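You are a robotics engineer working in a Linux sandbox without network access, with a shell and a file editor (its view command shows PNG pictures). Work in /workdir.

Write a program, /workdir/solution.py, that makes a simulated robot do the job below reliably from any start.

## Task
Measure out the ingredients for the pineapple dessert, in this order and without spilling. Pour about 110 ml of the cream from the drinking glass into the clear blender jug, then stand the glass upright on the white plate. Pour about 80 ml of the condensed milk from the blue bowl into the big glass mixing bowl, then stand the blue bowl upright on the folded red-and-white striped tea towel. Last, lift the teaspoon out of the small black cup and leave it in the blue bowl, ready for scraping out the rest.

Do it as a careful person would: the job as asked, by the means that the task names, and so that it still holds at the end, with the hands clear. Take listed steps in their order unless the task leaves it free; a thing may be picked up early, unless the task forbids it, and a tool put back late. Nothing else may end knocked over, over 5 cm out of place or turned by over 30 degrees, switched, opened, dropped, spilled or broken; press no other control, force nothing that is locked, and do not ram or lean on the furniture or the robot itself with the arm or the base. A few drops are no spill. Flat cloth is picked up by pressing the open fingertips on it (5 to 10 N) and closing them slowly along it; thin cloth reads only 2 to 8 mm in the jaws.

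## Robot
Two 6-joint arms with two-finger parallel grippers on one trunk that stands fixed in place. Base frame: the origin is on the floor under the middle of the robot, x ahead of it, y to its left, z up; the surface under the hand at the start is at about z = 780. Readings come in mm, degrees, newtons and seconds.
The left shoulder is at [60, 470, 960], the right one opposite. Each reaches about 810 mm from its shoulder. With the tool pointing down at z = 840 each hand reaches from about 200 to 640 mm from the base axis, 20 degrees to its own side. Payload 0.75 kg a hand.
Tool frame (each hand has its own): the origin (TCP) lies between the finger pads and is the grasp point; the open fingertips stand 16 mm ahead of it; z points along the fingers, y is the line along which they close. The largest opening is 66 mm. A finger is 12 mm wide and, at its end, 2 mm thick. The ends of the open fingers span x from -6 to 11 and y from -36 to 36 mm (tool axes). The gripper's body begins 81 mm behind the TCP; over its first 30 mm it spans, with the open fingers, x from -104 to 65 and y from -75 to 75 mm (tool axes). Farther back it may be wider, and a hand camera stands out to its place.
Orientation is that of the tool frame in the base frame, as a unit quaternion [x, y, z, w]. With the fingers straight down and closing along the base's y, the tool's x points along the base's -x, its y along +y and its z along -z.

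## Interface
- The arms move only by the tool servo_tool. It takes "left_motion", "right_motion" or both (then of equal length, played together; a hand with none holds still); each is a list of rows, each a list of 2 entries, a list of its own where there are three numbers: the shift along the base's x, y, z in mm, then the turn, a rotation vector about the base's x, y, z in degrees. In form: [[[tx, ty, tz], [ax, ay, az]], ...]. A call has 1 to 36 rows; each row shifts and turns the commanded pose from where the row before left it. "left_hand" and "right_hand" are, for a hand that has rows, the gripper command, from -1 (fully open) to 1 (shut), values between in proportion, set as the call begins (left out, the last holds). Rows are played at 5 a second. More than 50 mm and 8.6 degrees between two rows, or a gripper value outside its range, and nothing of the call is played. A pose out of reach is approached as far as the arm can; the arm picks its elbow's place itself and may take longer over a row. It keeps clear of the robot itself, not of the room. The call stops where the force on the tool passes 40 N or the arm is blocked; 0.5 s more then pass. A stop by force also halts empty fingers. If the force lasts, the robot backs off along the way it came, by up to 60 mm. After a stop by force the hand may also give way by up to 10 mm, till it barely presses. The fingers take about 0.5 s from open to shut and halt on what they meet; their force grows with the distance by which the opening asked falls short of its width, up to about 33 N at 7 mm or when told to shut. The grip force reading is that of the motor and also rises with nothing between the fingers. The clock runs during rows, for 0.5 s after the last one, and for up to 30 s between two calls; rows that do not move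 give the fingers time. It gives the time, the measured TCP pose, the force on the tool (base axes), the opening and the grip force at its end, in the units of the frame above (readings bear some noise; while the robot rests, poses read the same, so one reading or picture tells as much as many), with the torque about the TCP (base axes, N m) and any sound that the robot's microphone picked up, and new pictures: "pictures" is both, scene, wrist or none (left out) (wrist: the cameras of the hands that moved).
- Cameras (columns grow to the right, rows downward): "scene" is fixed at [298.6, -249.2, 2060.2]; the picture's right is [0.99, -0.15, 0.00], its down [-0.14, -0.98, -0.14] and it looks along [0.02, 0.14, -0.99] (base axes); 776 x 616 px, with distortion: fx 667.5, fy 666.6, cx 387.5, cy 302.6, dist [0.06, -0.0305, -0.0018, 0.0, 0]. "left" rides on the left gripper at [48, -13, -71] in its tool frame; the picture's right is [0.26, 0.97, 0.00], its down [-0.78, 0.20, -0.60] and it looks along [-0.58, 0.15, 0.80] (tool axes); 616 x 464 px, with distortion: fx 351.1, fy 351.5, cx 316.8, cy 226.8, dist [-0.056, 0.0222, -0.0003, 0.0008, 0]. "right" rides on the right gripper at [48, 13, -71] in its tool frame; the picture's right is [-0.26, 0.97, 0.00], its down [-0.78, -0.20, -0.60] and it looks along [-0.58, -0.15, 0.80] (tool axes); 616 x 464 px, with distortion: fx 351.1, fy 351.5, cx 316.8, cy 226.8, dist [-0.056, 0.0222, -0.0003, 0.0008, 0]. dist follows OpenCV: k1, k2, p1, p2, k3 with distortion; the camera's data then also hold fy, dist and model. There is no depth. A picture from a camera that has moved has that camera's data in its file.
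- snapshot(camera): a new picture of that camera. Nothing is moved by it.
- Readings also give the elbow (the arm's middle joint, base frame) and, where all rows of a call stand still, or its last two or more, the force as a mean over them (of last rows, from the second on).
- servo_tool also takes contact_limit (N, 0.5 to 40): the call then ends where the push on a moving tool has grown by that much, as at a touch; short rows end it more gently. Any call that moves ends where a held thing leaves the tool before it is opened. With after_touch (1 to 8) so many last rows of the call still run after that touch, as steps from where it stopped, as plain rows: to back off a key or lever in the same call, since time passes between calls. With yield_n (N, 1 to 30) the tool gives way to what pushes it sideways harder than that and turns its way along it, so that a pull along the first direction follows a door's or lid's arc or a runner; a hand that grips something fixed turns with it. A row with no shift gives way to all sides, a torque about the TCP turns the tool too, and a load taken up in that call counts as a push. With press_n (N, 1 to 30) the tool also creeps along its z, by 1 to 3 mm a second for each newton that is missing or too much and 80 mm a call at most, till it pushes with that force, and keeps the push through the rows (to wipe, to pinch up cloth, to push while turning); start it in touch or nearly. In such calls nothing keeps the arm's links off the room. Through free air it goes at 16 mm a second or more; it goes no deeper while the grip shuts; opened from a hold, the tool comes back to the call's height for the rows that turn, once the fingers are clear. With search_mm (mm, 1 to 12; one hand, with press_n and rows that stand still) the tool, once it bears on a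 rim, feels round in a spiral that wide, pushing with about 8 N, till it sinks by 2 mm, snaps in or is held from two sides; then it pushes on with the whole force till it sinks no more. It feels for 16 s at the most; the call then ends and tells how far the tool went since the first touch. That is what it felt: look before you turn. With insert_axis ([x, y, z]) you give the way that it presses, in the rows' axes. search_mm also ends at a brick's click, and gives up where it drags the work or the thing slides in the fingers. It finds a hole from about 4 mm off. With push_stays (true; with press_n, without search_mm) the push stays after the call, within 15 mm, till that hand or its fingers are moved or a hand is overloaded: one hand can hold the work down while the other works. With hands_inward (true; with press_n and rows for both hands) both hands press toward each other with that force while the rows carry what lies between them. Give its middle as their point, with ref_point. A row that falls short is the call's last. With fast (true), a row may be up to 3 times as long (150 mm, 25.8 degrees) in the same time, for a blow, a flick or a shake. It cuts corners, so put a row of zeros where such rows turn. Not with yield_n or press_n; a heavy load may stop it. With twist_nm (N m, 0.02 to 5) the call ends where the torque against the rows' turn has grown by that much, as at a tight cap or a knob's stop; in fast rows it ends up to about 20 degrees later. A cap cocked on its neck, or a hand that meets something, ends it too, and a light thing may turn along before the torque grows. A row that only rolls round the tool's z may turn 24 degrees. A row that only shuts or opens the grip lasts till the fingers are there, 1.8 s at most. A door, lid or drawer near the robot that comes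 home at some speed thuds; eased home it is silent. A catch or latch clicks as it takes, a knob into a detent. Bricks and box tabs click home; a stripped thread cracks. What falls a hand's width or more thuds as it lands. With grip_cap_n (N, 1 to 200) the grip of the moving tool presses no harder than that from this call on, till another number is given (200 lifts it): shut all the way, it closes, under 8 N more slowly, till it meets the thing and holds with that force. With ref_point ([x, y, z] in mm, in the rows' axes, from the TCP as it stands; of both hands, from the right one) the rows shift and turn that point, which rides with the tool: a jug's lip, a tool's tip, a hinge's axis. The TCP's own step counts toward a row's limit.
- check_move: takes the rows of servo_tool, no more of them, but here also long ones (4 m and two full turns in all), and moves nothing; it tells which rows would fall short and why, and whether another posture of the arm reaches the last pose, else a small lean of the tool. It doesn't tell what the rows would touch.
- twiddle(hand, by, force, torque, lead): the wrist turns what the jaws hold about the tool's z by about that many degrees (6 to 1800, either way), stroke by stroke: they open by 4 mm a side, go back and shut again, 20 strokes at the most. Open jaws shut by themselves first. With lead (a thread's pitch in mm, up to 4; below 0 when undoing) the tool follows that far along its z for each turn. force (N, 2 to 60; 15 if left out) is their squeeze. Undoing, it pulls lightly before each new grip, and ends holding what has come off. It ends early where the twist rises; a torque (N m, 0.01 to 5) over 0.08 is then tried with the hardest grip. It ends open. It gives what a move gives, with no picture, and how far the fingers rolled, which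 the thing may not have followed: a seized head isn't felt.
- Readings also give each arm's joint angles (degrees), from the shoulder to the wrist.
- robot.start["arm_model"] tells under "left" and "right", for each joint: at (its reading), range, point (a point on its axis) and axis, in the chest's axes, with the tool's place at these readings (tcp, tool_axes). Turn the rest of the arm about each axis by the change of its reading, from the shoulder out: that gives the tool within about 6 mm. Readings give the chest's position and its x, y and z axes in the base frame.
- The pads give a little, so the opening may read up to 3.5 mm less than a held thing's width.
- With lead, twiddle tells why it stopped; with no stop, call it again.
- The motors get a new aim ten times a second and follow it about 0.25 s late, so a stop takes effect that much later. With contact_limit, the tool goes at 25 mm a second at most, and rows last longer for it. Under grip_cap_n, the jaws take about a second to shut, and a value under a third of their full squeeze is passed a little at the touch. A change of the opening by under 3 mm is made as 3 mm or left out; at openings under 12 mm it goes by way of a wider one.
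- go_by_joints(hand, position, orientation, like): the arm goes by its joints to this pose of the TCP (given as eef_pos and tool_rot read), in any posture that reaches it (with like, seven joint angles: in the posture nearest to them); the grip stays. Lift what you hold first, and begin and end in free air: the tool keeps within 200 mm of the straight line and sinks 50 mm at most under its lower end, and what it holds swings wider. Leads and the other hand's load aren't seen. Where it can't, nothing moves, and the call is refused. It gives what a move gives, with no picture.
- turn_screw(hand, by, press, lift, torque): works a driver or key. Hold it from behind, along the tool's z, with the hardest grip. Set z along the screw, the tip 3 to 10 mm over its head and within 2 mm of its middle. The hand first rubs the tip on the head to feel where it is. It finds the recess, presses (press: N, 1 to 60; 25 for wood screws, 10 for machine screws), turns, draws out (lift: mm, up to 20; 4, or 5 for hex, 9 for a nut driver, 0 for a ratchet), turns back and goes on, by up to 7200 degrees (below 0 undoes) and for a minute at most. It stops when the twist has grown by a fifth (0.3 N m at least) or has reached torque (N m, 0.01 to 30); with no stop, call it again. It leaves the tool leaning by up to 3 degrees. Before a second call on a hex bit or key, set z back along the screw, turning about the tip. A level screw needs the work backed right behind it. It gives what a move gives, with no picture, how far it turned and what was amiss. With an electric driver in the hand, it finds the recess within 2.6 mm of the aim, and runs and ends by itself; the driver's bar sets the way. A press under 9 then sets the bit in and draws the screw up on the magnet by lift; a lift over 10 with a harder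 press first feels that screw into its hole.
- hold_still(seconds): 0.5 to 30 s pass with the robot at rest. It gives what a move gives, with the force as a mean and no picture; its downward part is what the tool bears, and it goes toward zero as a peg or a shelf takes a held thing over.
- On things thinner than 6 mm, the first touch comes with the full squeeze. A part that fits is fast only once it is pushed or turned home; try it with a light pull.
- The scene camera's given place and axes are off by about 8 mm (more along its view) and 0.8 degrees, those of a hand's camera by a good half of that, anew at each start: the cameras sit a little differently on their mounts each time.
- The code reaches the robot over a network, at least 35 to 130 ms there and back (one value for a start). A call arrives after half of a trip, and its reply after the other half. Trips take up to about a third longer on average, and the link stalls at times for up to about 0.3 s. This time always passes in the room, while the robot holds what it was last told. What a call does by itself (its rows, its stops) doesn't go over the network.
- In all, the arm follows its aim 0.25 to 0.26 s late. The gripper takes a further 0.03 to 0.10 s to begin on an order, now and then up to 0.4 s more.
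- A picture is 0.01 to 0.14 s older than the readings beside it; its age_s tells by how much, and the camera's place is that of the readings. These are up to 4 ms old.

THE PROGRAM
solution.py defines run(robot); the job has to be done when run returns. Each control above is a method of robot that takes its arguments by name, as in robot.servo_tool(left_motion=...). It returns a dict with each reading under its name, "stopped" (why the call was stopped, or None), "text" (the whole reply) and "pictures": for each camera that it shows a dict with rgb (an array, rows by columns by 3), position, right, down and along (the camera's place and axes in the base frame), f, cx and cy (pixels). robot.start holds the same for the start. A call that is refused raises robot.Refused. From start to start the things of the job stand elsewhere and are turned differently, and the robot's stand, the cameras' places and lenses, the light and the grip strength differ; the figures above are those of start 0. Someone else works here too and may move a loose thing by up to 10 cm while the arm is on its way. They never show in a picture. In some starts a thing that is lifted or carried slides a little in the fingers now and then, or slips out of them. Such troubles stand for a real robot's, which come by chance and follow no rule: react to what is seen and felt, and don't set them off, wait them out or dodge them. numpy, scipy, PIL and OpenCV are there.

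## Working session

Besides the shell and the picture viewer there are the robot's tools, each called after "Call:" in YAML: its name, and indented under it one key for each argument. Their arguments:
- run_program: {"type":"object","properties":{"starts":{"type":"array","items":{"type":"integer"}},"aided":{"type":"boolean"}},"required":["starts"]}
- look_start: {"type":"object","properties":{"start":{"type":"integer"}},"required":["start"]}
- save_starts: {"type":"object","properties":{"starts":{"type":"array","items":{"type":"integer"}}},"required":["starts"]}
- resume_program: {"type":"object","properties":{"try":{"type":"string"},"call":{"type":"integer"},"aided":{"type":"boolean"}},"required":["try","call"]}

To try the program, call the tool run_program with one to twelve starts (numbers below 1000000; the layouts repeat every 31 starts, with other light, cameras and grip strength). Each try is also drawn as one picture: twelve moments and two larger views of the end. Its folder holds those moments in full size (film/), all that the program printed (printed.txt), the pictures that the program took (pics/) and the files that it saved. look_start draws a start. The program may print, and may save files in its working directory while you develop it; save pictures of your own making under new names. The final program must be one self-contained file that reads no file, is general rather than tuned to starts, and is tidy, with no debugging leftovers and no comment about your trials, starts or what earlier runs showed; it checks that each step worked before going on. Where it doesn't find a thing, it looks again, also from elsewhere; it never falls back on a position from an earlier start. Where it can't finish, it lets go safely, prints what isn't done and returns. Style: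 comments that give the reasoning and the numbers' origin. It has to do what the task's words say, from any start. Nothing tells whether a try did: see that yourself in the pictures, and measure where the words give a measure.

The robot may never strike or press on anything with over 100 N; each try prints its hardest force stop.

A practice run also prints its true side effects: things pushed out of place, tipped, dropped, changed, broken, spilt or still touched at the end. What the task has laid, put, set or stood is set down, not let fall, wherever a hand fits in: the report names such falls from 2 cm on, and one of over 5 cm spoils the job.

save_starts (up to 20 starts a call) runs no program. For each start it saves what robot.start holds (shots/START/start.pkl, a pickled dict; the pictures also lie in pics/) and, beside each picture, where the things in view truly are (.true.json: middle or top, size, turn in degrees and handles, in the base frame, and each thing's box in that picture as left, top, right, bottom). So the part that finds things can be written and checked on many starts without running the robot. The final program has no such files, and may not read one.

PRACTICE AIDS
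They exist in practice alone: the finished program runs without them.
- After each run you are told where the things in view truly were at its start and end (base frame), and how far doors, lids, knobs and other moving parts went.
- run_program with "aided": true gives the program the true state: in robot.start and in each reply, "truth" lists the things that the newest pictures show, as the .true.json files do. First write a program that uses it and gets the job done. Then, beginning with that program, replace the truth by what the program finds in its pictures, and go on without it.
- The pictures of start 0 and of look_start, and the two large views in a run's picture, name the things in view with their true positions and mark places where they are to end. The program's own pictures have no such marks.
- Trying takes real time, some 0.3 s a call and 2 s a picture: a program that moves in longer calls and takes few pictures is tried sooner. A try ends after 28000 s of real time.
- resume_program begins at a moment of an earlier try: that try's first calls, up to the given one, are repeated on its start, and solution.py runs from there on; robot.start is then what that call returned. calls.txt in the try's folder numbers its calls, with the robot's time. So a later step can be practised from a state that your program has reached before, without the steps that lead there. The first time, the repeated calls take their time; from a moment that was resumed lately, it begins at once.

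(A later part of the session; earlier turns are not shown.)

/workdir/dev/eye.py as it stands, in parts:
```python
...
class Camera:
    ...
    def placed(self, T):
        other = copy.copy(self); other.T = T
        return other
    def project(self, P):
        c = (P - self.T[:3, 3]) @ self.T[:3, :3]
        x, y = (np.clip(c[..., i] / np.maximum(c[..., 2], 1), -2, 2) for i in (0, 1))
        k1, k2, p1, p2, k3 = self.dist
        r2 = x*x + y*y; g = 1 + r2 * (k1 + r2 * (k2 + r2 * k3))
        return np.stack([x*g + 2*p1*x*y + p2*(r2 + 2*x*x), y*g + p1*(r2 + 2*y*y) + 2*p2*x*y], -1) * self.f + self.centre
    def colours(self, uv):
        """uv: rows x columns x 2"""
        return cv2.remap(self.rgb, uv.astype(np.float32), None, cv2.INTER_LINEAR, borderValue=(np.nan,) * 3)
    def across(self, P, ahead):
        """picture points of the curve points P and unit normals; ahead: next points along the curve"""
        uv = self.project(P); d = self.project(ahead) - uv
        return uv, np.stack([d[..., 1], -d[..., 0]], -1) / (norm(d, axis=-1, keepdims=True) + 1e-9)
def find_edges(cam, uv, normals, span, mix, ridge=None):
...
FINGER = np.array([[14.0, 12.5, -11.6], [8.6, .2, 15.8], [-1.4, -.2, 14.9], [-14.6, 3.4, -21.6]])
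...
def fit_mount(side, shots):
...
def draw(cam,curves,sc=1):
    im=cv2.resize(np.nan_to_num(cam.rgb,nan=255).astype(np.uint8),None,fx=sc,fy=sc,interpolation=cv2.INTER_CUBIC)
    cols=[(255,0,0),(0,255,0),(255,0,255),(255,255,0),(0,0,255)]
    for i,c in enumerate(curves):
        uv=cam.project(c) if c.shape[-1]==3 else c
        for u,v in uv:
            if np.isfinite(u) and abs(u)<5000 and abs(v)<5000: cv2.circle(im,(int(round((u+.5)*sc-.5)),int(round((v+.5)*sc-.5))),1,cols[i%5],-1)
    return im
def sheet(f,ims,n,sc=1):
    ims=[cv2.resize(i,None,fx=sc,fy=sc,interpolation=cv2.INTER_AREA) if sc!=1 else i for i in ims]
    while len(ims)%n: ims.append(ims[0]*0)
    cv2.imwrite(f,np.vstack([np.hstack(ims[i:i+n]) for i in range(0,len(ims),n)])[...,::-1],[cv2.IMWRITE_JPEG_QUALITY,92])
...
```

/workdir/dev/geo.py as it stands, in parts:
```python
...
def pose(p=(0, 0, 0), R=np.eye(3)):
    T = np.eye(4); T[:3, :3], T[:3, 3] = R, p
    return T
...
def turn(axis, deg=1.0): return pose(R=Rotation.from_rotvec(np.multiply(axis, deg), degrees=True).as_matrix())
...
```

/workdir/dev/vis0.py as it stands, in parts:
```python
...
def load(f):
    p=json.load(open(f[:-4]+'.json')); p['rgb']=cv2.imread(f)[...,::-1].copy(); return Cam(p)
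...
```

View /workdir/dev/s.jpg

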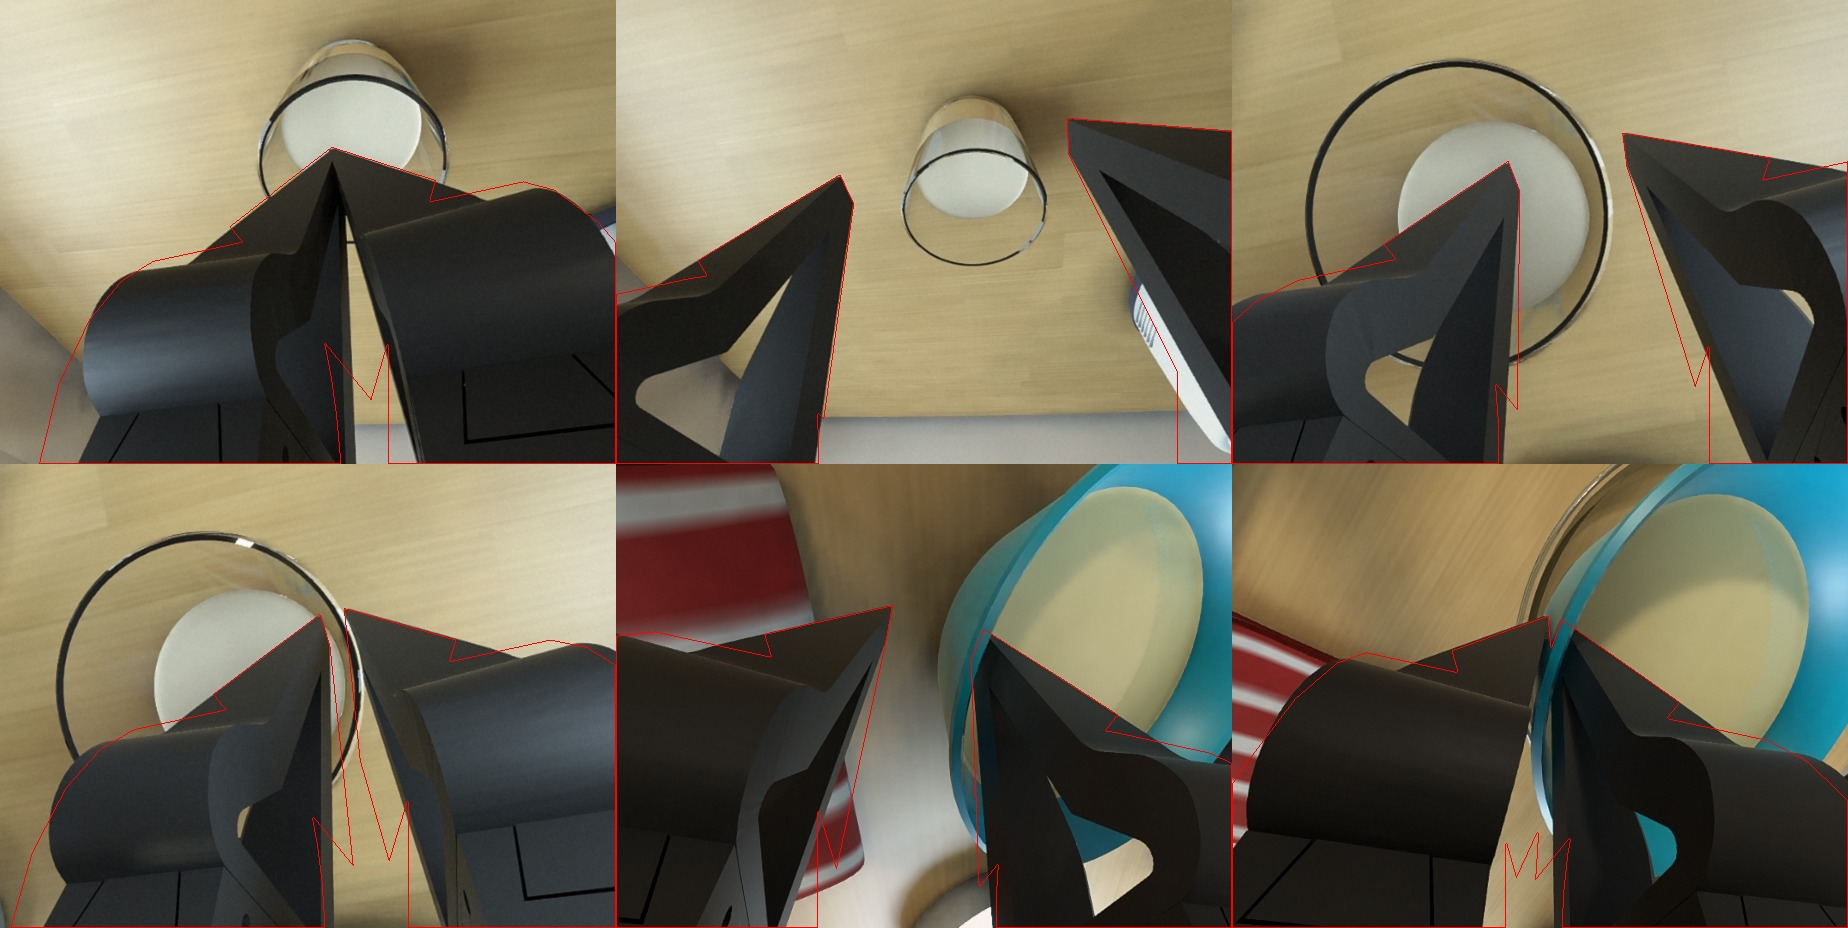

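```bash
cd /workdir/dev; cat >> eye.py <<'E'
def hide_fingers(cam, width):
    """cam placed in the tool frame"""
    a = np.linspace(0, 2*np.pi, 24)
    base = np.array([[-2 + 28*np.cos(t), y, -51 + 28*np.sin(t)] for t in a for y in (11, 28)])
    wedge = np.vstack([FINGER, FINGER[1] + 2 * (FINGER[0] - FINGER[1]), FINGER[2] + 1.8 * (FINGER[3] - FINGER[2])])
    mask = np.zeros(cam.rgb.shape[:2], np.uint8)
    for side in (1, -1):
        for P, down in ((base, 500), (wedge, 0)):
            uv = cam.project((P + [0, width / 2, 0]) * [1, side, 1])
            cv2.fillConvexPoly(mask, cv2.convexHull(np.vstack([uv, uv + [0, down]]).astype(np.int32)), 1)
    cam.rgb = np.where(cv2.dilate(mask, np.ones((7, 7)))[..., None], np.nan, cam.rgb).astype(np.float32)
LIGHT, BLUE, RED = range(3)
def shades(rgb):
    g = np.log(rgb + 8)
    return np.log(rgb.mean(-1) + 8), g[..., 2] - g[..., 0], g[..., 0] - g[..., 1]
def match(cam, rings, centre, reach, step, spokes=36):
    """best place of a ring pattern within reach of centre (same height)."""
    pad = int(max(max(sum(r[2], ())) for r in rings) / step) + 2
    n = np.ceil(np.broadcast_to(reach, 2) / step).astype(int)
    grid = np.stack(np.meshgrid(*[np.arange(-k - pad, k + pad + 1) * step for k in n], [0], indexing='ij'), -1)[:, :, 0]
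    plans = {z: shades(cam.colours(cam.project(grid + centre + z * Z))) for z in {r[0] for r in rings}}
    total = 0
    for z, shade, pairs, full in rings:
        for a in np.arange(spokes) * 2 * np.pi / spokes:
            at = {r: cv2.warpAffine(plans[z][shade], np.array([[1, 0, pad + r / step * np.sin(a)], [0, 1, pad + r / step * np.cos(a)]]),
                                    tuple(2 * n[::-1] + 1), flags=cv2.INTER_LINEAR | cv2.WARP_INVERSE_MAP) for r in set(sum(pairs, ()))}
            total = total + np.nan_to_num(np.clip(np.min([at[more] - at[less] for more, less in pairs], 0) / full, -1, 1))
    total = cv2.GaussianBlur(total / spokes / len(rings), (0, 0), .8)
    i, j = np.unravel_index(total.argmax(), total.shape)
    return centre + grid[i + pad, j + pad], total[i, j]
AROUND = np.arange(120) * 2 * np.pi / 120
def ring(radius, z, a=AROUND):
    return np.stack(np.broadcast_arrays(radius * np.cos(a), radius * np.sin(a), z), -1)
class Vessel:
    def __init__(self, **k): self.__dict__.update(k)
    def inside(self, depth): return np.interp(depth, self.depths, self.radii)
    def shore(self, level, slope, a=AROUND):
        depth = level + 0 * a
        for _ in range(5):
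            depth = level - self.inside(depth) * (slope[0] * np.cos(a) + slope[1] * np.sin(a))
        return ring(self.inside(depth), -depth, a)
GLASS = Vessel(rim=38.2, rim_z=872, depths=[0, 84], radii=[36.9, 33.0], rim_mix=(1/3, 1/3, 1/3), rim_band=1.2, pool_mix=(-.3, 0, 1),
    rim_rings=[(0, LIGHT, ((41.7, 38.2), (34.7, 38.2)), .3)], pool_shade=(BLUE, .15, 1), levels=(20, 80))
BOWL = Vessel(rim=66.5, rim_z=841, depths=[0, 21, 54], radii=[63, 55, 38], rim_mix=(-1, 0, 1), rim_band=None, pool_mix=(1, 0, -.3),
    rim_rings=[(0, BLUE, ((64, 69),), .6)], pool_shade=(BLUE, .6, -1), levels=(8, 48))
def facing(v, cam, P):
    """which points of the inner wall the camera sees from inside"""
    r = norm(P[:, :2], axis=1); lean = (v.inside(-P[:, 2] - 1) - v.inside(1 - P[:, 2])) / 2
    to = cam.T[:3, 3] - P
    return (lean * to[:, 2] - (to[:, :2] * P[:, :2]).sum(1) / r) / norm(to, axis=1) > .06
def fit_vessel(v, cam, V, up, level=None, standing=False, spans=(6, 3, 2), dbg=None):
    """cam and V in one frame; up: believed vertical in it. level None: rim only"""
    place = lambda x: V @ pose(x[:3]) @ turn([x[3], x[4], 0])
    def view(x): return cam.placed(inv(place(x)) @ cam.T)
    def slope(x):
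        return (0, 0) if standing else x[6:8] / 57.3
    def curves(x, a=AROUND): return [ring(v.rim, 0, a)] + ([v.shore(x[5], slope(x), a)] if level is not None else [])
    def lean(x): # believed vertical against the pool's normal
        u = place(x)[:3, :3].T @ up
        return (u[:2] / u[2] + slope(x)) * 57.3
    x = np.r_[np.zeros(5), level or 0, 0, 0]
    if not standing: x[6:8] = -lean(x)
    x0 = x.copy()
    for span in spans:
        eye = view(x); seen = []
        for k, (P, Q) in enumerate(zip(curves(x), curves(x, AROUND + .01))):
            uv, n = eye.across(P, Q); n = n * np.sign(((uv - uv.mean(0)) * n).sum())
            band = v.rim_band and max(1, v.rim_band * cam.f[0] / norm(eye.T[:3, 3]))
            found, strength = find_edges(eye, uv, n, span, (v.rim_mix, v.pool_mix)[k], None if k else band)
            good = strength > max(2.5, .3 * np.percentile(strength, 85))
            if k: good &= facing(v, eye, P)
            seen.append((found, n * good[:, None], good))
        def misfit(x):
            eye = view(x)
            return np.concatenate([((eye.project(P) - found) * n).sum(1) / .3 for P, (found, n, _) in zip(curves(x), seen)]
                                  + [(x - x0) / 10, lean(x) / 2 if standing or level is not None else x[3:5] / 2])
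        r = least_squares(misfit, x, loss='cauchy', f_scale=1.5 if span < 4 else 4, max_nfev=15); x = r.x
    N = len(AROUND)
    support = [(good & (np.abs(r.fun[k * N:(k + 1) * N]) < 3)).mean() for k, (_, _, good) in enumerate(seen)]
    if dbg is not None:
        dbg.update(x=x, rms=[np.sqrt(np.mean(np.minimum(r.fun[k*N:(k+1)*N][g]**2,9)))*.3 if g.any() else 0 for k,(_,_,g) in enumerate(seen)], sd=np.sqrt(np.diag(inv(r.jac.T@r.jac))), im=draw(view(x), [np.vstack(curves(x))] + [f[g] for f, n, g in seen]),seen=seen)
    s = slope(x)
    vertical = place(x)[:3, :3] @ [-s[0], -s[1], 1]
    return place(x), x[5], vertical / norm(vertical), support
def find_rim(v, cam, V, reach, lifts, step):
    eye = cam.placed(inv(V) @ cam.T)
    p, score = max((match(eye, v.rim_rings, z * Z, reach, step) for z in lifts), key=lambda m: m[1])
    return V @ pose(p), score
def find_level(v, cam, V):
    eye = cam.placed(inv(V) @ cam.T); shade, full, sign = v.pool_shade
    found = [match(eye, [(0, shade, ((v.inside(d) - sign * 1.5, v.inside(d) + sign * 1.5),), full)], -d * Z, 7, 1) for d in np.arange(*v.levels, 2.)]
    p, score = max(found, key=lambda m: m[1])
    return p, score
E
cat > t3.py <<'E'
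from eye import *
import time,sys
np.set_printoptions(precision=2)
d=pickle.load(open(f'../shots/1/start.pkl','rb'))
Ms={side:fit_mount(side,[(Camera(d['pictures'][side]),d[side+'_width'])])[0] for side in('left','right')}
ims=[]
for run,side,v,name,tags in(('005_start1','right',GLASS,'drinking glass',('high','mid','low','in','shut','lift','up','over','back')),('009_start1','left',BOWL,'blue bowl',('high','mid','low','in','shut','lift','up','over','back','wait'))):
    L=pickle.load(open(f'../runs/{run}/log.pkl','rb')); H=None; c0=None
    for r in L:
        if r['tag'] not in tags or side not in r.get('pictures',{}): continue
        t0=time.time()
        T=pose(r[side+'_eef_pos'],Rotation.from_quat(r[side+'_tool_rot']).as_matrix())
        cam=Camera(r['pictures'][side]).placed(Ms[side]); hide_fingers(cam,r[side+'_width'])
        tr=[t for t in r['truth'] if t['name']==name]
        up=T[2,:3]; st=r['tag'] in('high','mid','low','in'); dbg={}
        if st:
            if c0 is None: c0=np.array([*tr[0]['centre'][:2],v.rim_z])
            V,sc=find_rim(v,cam,inv(T)@pose(c0),110,(-10,-5,0,5,10),2)
        else: V,sc=find_rim(v,cam,H,14,np.arange(-12,13,3),1)
        V,_,_,sup=fit_vessel(v,cam,V,up,None,st)
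        p,s2=find_level(v,cam,V)
        V=V@turn([p[1]/-p[2]*57.3,-p[0]/-p[2]*57.3,0]) if st else V
        H,lev,vert,sup=fit_vessel(v,cam,V,up,-p[2],st,dbg=dbg)
        W=T@H
        print(r['tag'],'sc %.2f %.2f'%(sc,s2),p,'lev %.2f'%lev,'sd %.2f'%dbg['sd'][5],'sup',np.array(sup),'rms',np.array(dbg['rms']),'H',H[:3,3],H[:3,2]*57.3,'world',W[:3,3],'true',tr and (tr[0]['centre'],tr[0]['tilt']),'tilt',dbg['x'][6:8],'vert',(T[:3,:3]@vert)[:2]*57.3,'%.1f'%(time.time()-t0))
        ims.append(dbg['im'])
sheet('s.jpg',ims[:9],3); sheet('s2.jpg',ims[9:],4,.75)
E
python3 t3.py
```

```text
high sc 0.16 0.85 [ -5.   0. -34.] lev 37.20 sd 0.31 sup [0.79 0.69] rms [0.38 0.15] H [-82.65 -57.68 175.42] [ 32.77   4.83 -46.75] world [ 525.93 -293.04  873.66] true ([527.0, -309.0, 826.0], 0) tilt [0. 0.] vert [ 0.79 -5.07] 0.2
mid sc 0.17 0.82 [ -1.   1. -38.] lev 37.87 sd 0.15 sup [0.72 0.68] rms [0.35 0.21] H [-44.04 -42.33  73.32] [ 32.59   4.45 -46.92] world [ 527.54 -305.5   872.27] true ([527.0, -309.0, 826.0], 0) tilt [0. 0.] vert [ 0.63 -4.38] 0.1
low sc 0.13 0.65 [  1.   0. -40.] lev 39.35 sd 0.12 sup [0.66 0.53] rms [0.4  0.31] H [-12.61 -36.61  19.93] [ 33.62   4.1  -46.22] world [ 527.7  -313.11  873.95] true ([527.0, -309.0, 826.0], 0) tilt [0. 0.] vert [ 0.46 -4.01] 0.2
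in sc 0.15 0.66 [  0.   0. -40.] lev 39.88 sd 0.07 sup [0.7  0.64] rms [0.4  0.37] H [  7.9  -30.17  -6.73] [ 33.33   4.05 -46.43] world [ 527.99 -317.33  873.85] true ([527.0, -309.0, 826.0], 0) tilt [0. 0.] vert [ 0.49 -3.94] 0.2
shut sc 0.36 0.47 [  0.   0. -40.] lev 39.69 sd 0.33 sup [0.43 0.4 ] rms [0.36 0.26] H [  7.13 -34.64  -9.16] [ 32.16   3.63 -47.29] world [ 526.57 -313.6   875.29] true ([526.0, -306.0, 827.0], 2) tilt [-1.16  0.42] vert [ 0.39 -3.84] 0.1
lift sc 0.38 0.42 [  0.   1. -40.] lev 40.49 sd 0.49 sup [0.38 0.39] rms [0.47 0.18] H [  5.01 -35.42  -6.18] [ 27.8  -0.5 -50.1] world [ 522.18 -313.93  878.1 ] true ([524.0, -311.0, 830.0], 7) tilt [-1.91  5.35] vert [-1.16 -3.44] 0.2
up sc 0.34 0.41 [ -5.  -5. -28.] lev 41.62 sd 0.50 sup [0.37 0.38] rms [0.44 0.19] H [  3.55 -35.53  -5.04] [ 26.05  -2.62 -50.97] world [ 500.06 -339.88 1074.5 ] true ([504.0, -345.0, 1026.0], 11) tilt [-4.15 10.83] vert [-0.34 -6.47] 0.2
over sc 0.28 0.29 [ -7.  -7. -26.] lev 29.36 sd 1.46 sup [0.29 0.09] rms [0.52 0.64] H [  3.17 -37.05   0.29] [ 27.84   1.79 -50.05] world [ 449.4  -142.78 1107.28] true ([455.0, -148.0, 1064.0], 11) tilt [-1.29  1.8 ] vert [-1.64 -3.39] 0.2
back sc 0.23 0.20 [ -5.  -2. -20.] lev 20.01 sd 1.14 sup [0.33 0.06] rms [0.41 0.4 ] H [  3.86 -37.57   0.27] [ 28.85   1.26 -49.49] world [ 453.15 -134.99 1092.21] true ([459.0, -142.0, 1048.0], 12) tilt [-0.73 -0.18] vert [-0.64  0.93] 0.1
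high sc 0.91 0.99 [ -1.   1. -20.] lev 20.80 sd 0.08 sup [0.95 1.  ] rms [0.35 0.29] H [-56.49  -6.17 200.14] [ 15.09  20.34 -51.4 ] world [469.21 135.5  848.32] true ([460.0, 110.0, 811.0], 0) tilt [0. 0.] vert [ 0.   -5.31] 0.1
mid sc 0.65 0.74 [  1.  -1. -22.] lev 21.31 sd 0.04 sup [0.81 0.6 ] rms [0.29 0.43] H [-18.8   67.69  94.41] [ 15.15  19.61 -51.66] world [470.59 124.32 847.41] true ([460.0, 110.0, 811.0], 0) tilt [0. 0.] vert [-1.3  -4.56] 0.2
low sc 0.47 0.56 [  4.   1. -24.] lev 21.72 sd 0.05 sup [0.63 0.29] rms [0.3  0.63] H [-7.28 68.48 46.03] [ 15.88  19.48 -51.5 ] world [470.16 119.15 846.97] true ([460.0, 110.0, 811.0], 0) tilt [0. 0.] vert [-1.61 -4.41] 0.2
in sc 0.17 0.40 [  6.   0. -14.] lev 10.16 sd 0.38 sup [0.03 0.08] rms [0.64 0.63] H [ 4.9  66.68 12.  ] [ 23.83   6.91 -51.65] world [470.37 115.89 840.76] true ([457.0, 110.0, 811.0], 0) tilt [0. 0.] vert [-11.01   7.22] 0.2
shut sc 0.13 0.45 [  3.   6. -30.] lev 41.99 sd 0.42 sup [0.1  0.17] rms [0.37 0.45] H [11.32 62.23  6.23] [  2.78   8.51 -56.6 ] world [465.46 121.42 847.3 ] true ([451.0, 111.0, 813.0], 4) tilt [-23.35 -15.3 ] vert [4.62 0.35] 0.2
lift sc 0.15 0.34 [  4.   7. -24.] lev 21.52 sd 2.47 sup [0.07 0.02] rms [0.57 0.74] H [-2.25 61.64 17.79] [ 16.88   8.24 -54.13] world [461.48 118.05 850.75] true ([445.0, 116.0, 830.0], 2) tilt [-9.3  -1.69] vert [-1.47 -1.12] 0.2
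up sc 0.18 0.29 [ -5.   7. -18.] lev 18.88 sd 1.69 sup [0.09 0.02] rms [0.32 0.65] H [-3.33 61.02 17.38] [ 16.7    8.53 -54.15] world [455.02 135.26 984.41] true ([441.0, 132.0, 965.0], 2) tilt [-9.67 -2.43] vert [-0.96 -0.37] 0.2
over sc 0.18 0.31 [  2.   7. -20.] lev 17.06 sd 1.76 sup [0.08 0.03] rms [0.33 0.46] H [-4.45 60.84 17.53] [ 17.63   8.52 -53.85] world [402.71 288.09 971.5 ] true ([385.0, 282.0, 947.0], 3) tilt [-14.77   0.18] vert [3.57 0.69] 0.2
wait sc 0.16 0.26 [  7.   3. -14.] lev 7.88 sd 0.82 sup [0.09 0.16] rms [0.32 0.5 ] H [-5.47 62.27 21.94] [ 14.98   4.74 -55.1 ] world [404.15 294.6  990.34] true ([384.0, 283.0, 977.0], 31) tilt [ 11.38 -12.38] vert [0.44 1.12] 0.2
wait sc 0.16 0.26 [  7.   3. -18.] lev 25.95 sd 0.50 sup [0.06 0.17] rms [0.41 0.6 ] H [ 3.03 60.71  6.68] [ -2.46   1.52 -57.23] world [ 405.3   296.93 1007.58] true ([385.0, 283.0, 977.0], 31) tilt [  5.15 -22.21] vert [ 2.89 -5.  ] 0.2
back sc 0.14 0.31 [  6.   7. -38.] lev 23.64 sd 2.09 sup [0.13 0.01] rms [0.38 0.64] H [-11.33  64.24  32.83] [ 18.63  -2.21 -54.14] world [410.55 294.22 958.02] true ([385.0, 285.0, 948.0], 4) tilt [-21.8    1.91] vert [ 0.05 -0.08] 0.2
wait sc 0.18 0.31 [  5.   4. -26.] lev 38.16 sd 1.31 sup [0.1  0.08] rms [0.55 0.64] H [ 3.16 67.01 20.44] [ 19.92  12.57 -52.24] world [404.47 301.69 975.84] true ([384.0, 285.0, 948.0], 4) tilt [-3.94 11.72] vert [  5.95 -11.16] 0.2
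wait sc 0.18 0.22 [  7.   1. -12.] lev 13.69 sd 0.56 sup [0.07 0.38] rms [0.63 0.35] H [-4.15 60.81 17.88] [ 20.49   9.42 -52.67] world [401.44 292.48 974.15] true ([384.0, 285.0, 949.0], 4) tilt [-7.52  5.06] vert [ 1.44 -4.49] 0.2
wait sc 0.19 0.31 [  2.   6. -22.] lev 25.72 sd 0.91 sup [0.09 0.05] rms [0.37 0.55] H [-4.14 60.33 16.55] [ 17.52   9.71 -53.69] world [401.   291.6  975.97] true ([384.0, 285.0, 950.0], 4) tilt [-12.95   7.6 ] vert [ 8.13 -5.88] 0.2
```

View /workdir/dev/s.jpg

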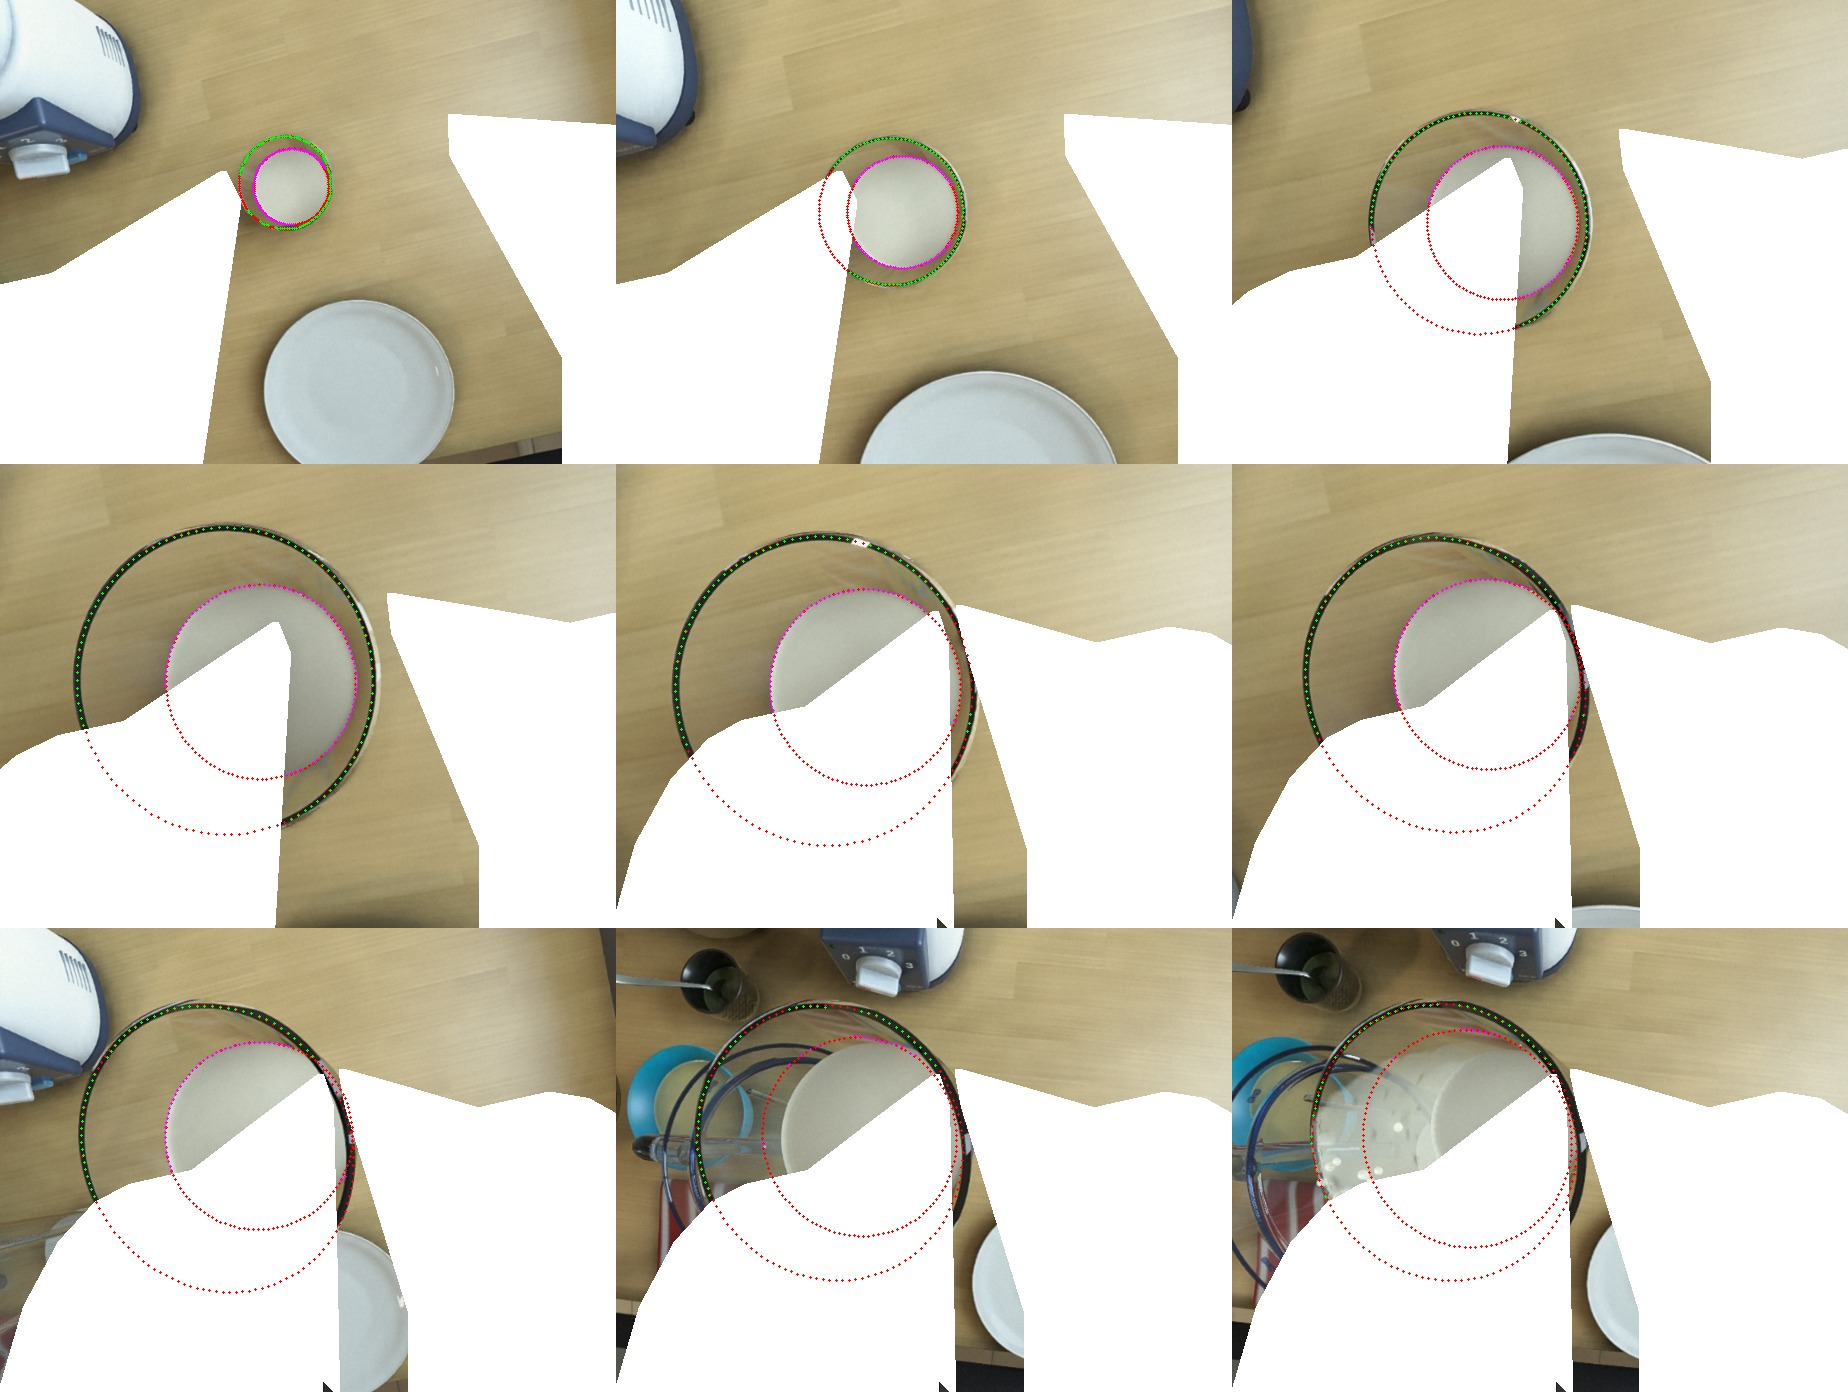

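View /workdir/dev/s2.jpg

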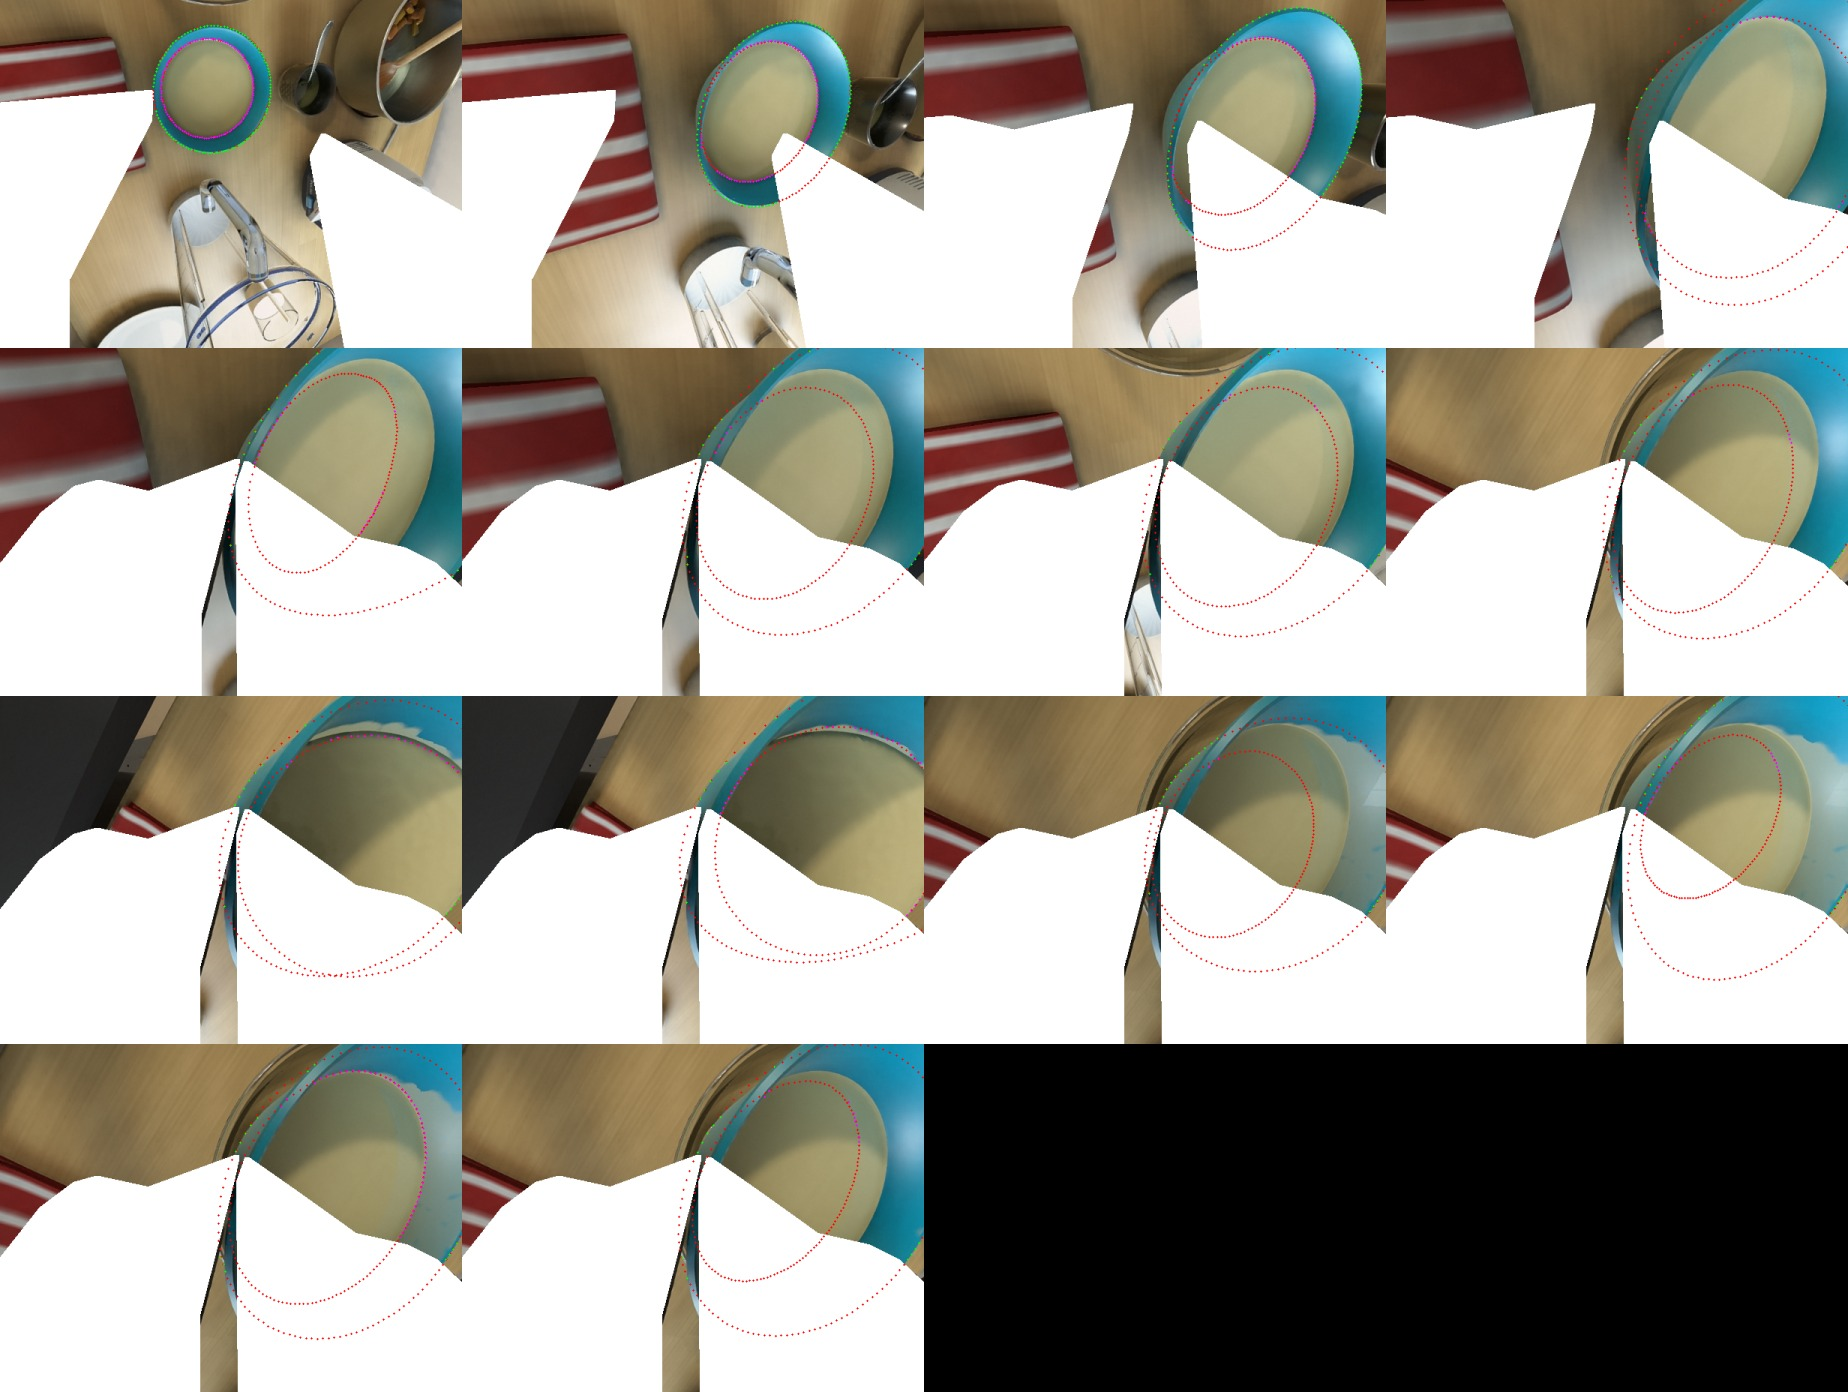

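```bash
cd /workdir/dev; python3 - <<'E'
from eye import *
L=pickle.load(open('../runs/005_start1/log.pkl','rb'))
ims=[]
for i in (12,18,24,28):
    ims.append(cv2.resize(L[i]['pictures']['left']['rgb'][:300,150:550],None,fx=2,fy=2,interpolation=cv2.INTER_CUBIC))
    print(L[i]['pictures']['left']['position'],L[i]['time_s'])
sheet('s.jpg',ims,2)
E
```

```text
[ 250.8   63.5 1126.3] 32.1Traceback (most recent call last):
  File "<stdin>", line 6, in <module>
KeyError: 'time_s'
```

View /workdir/dev/s.jpg

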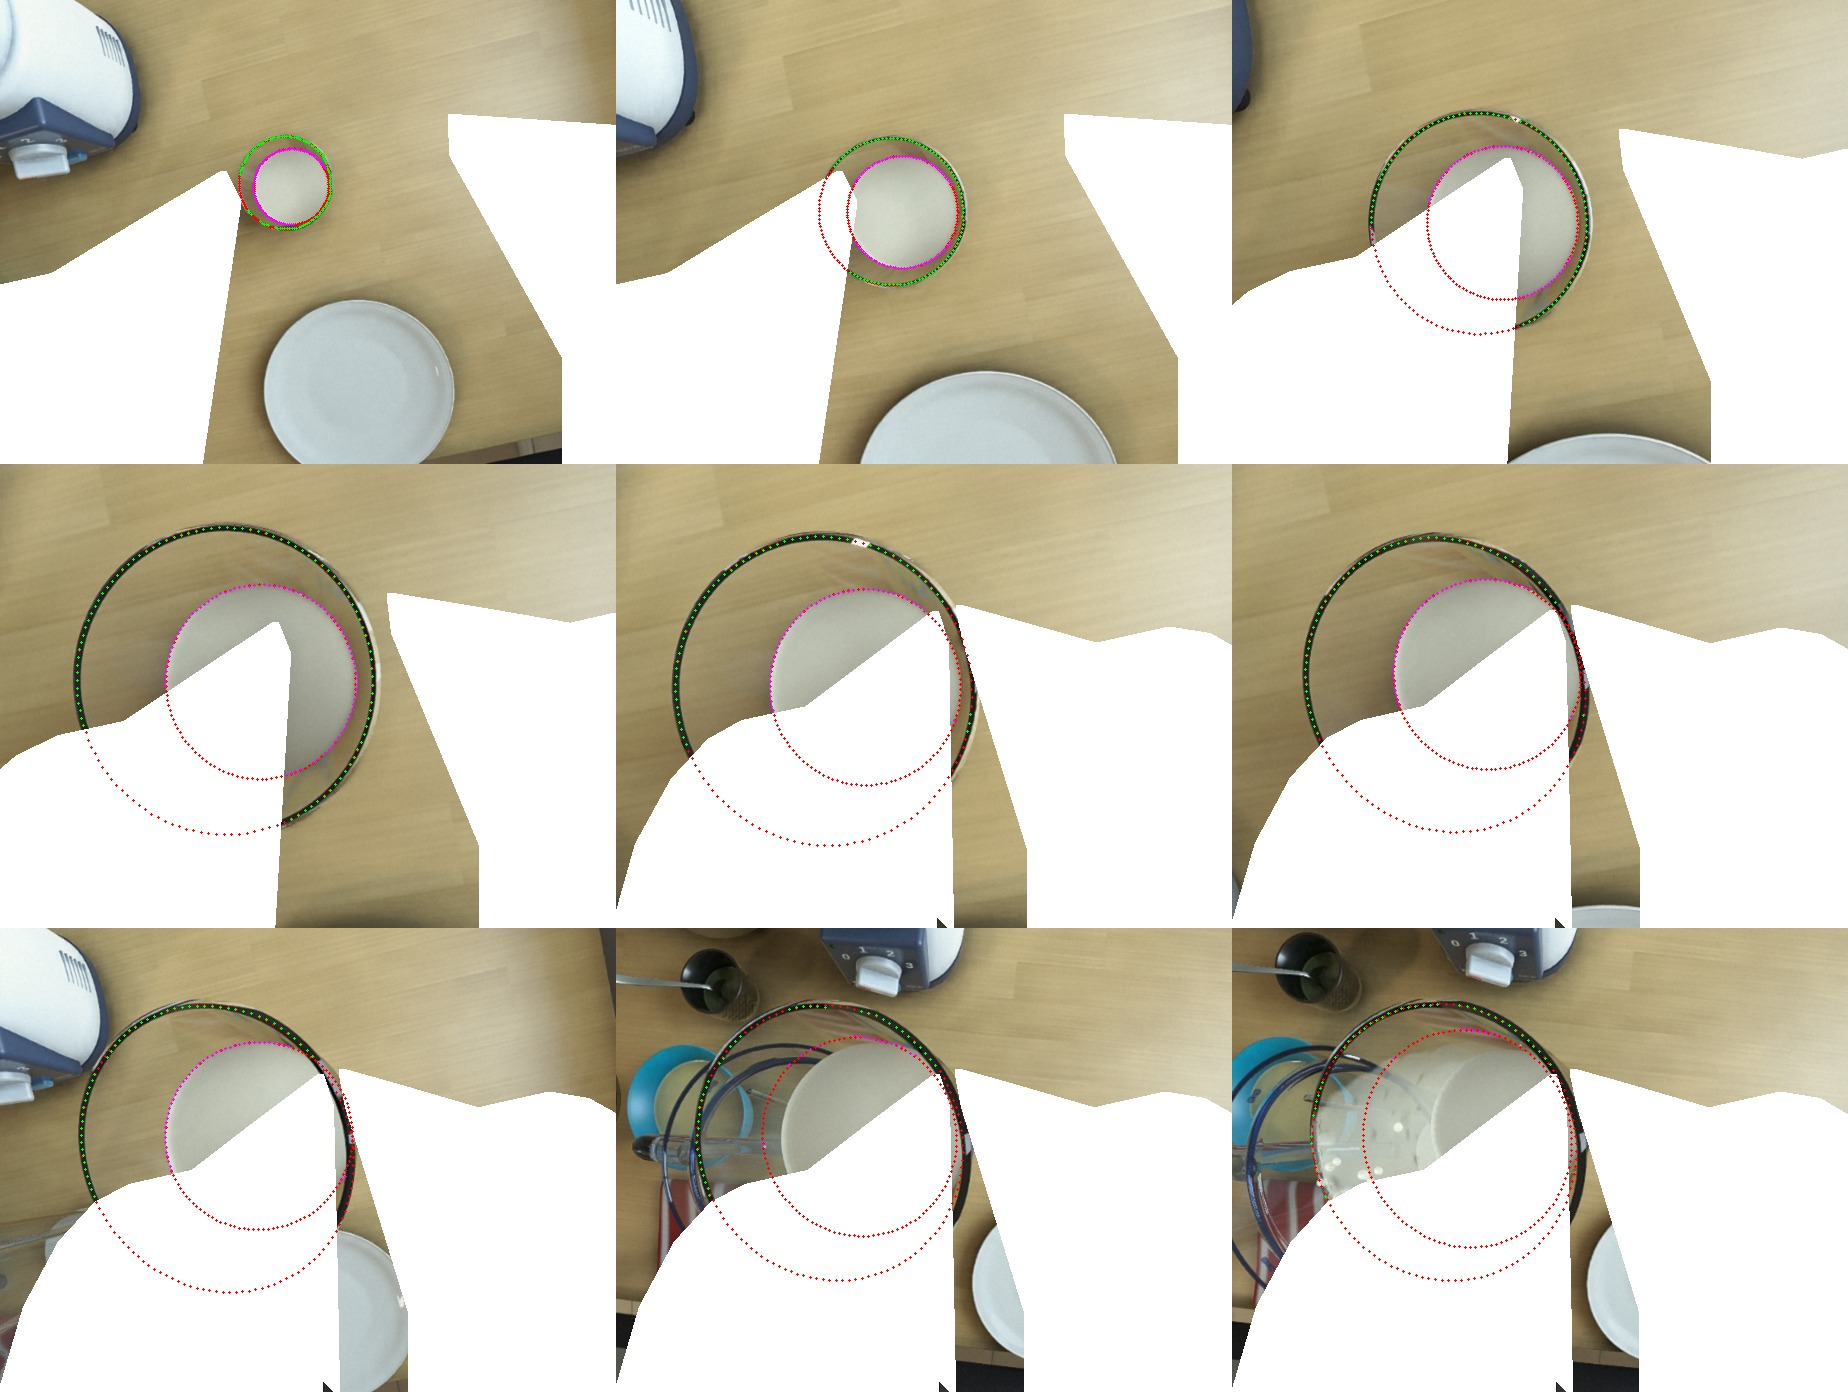

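```bash
cd /workdir/dev; python3 - <<'E'
from eye import *
L=pickle.load(open('../runs/005_start1/log.pkl','rb'))
ims=[]
for i in (12,18,24,28):
    ims.append(cv2.resize(L[i]['pictures']['left']['rgb'][:300,150:550],None,fx=1.6,fy=1.6,interpolation=cv2.INTER_CUBIC))
print(L[18].keys())
sheet('s3.jpg',ims,2)
E
```

```text
dict_keys(['stopped', 'text', 'taken', 'truth', 'pictures', 'tag'])
```

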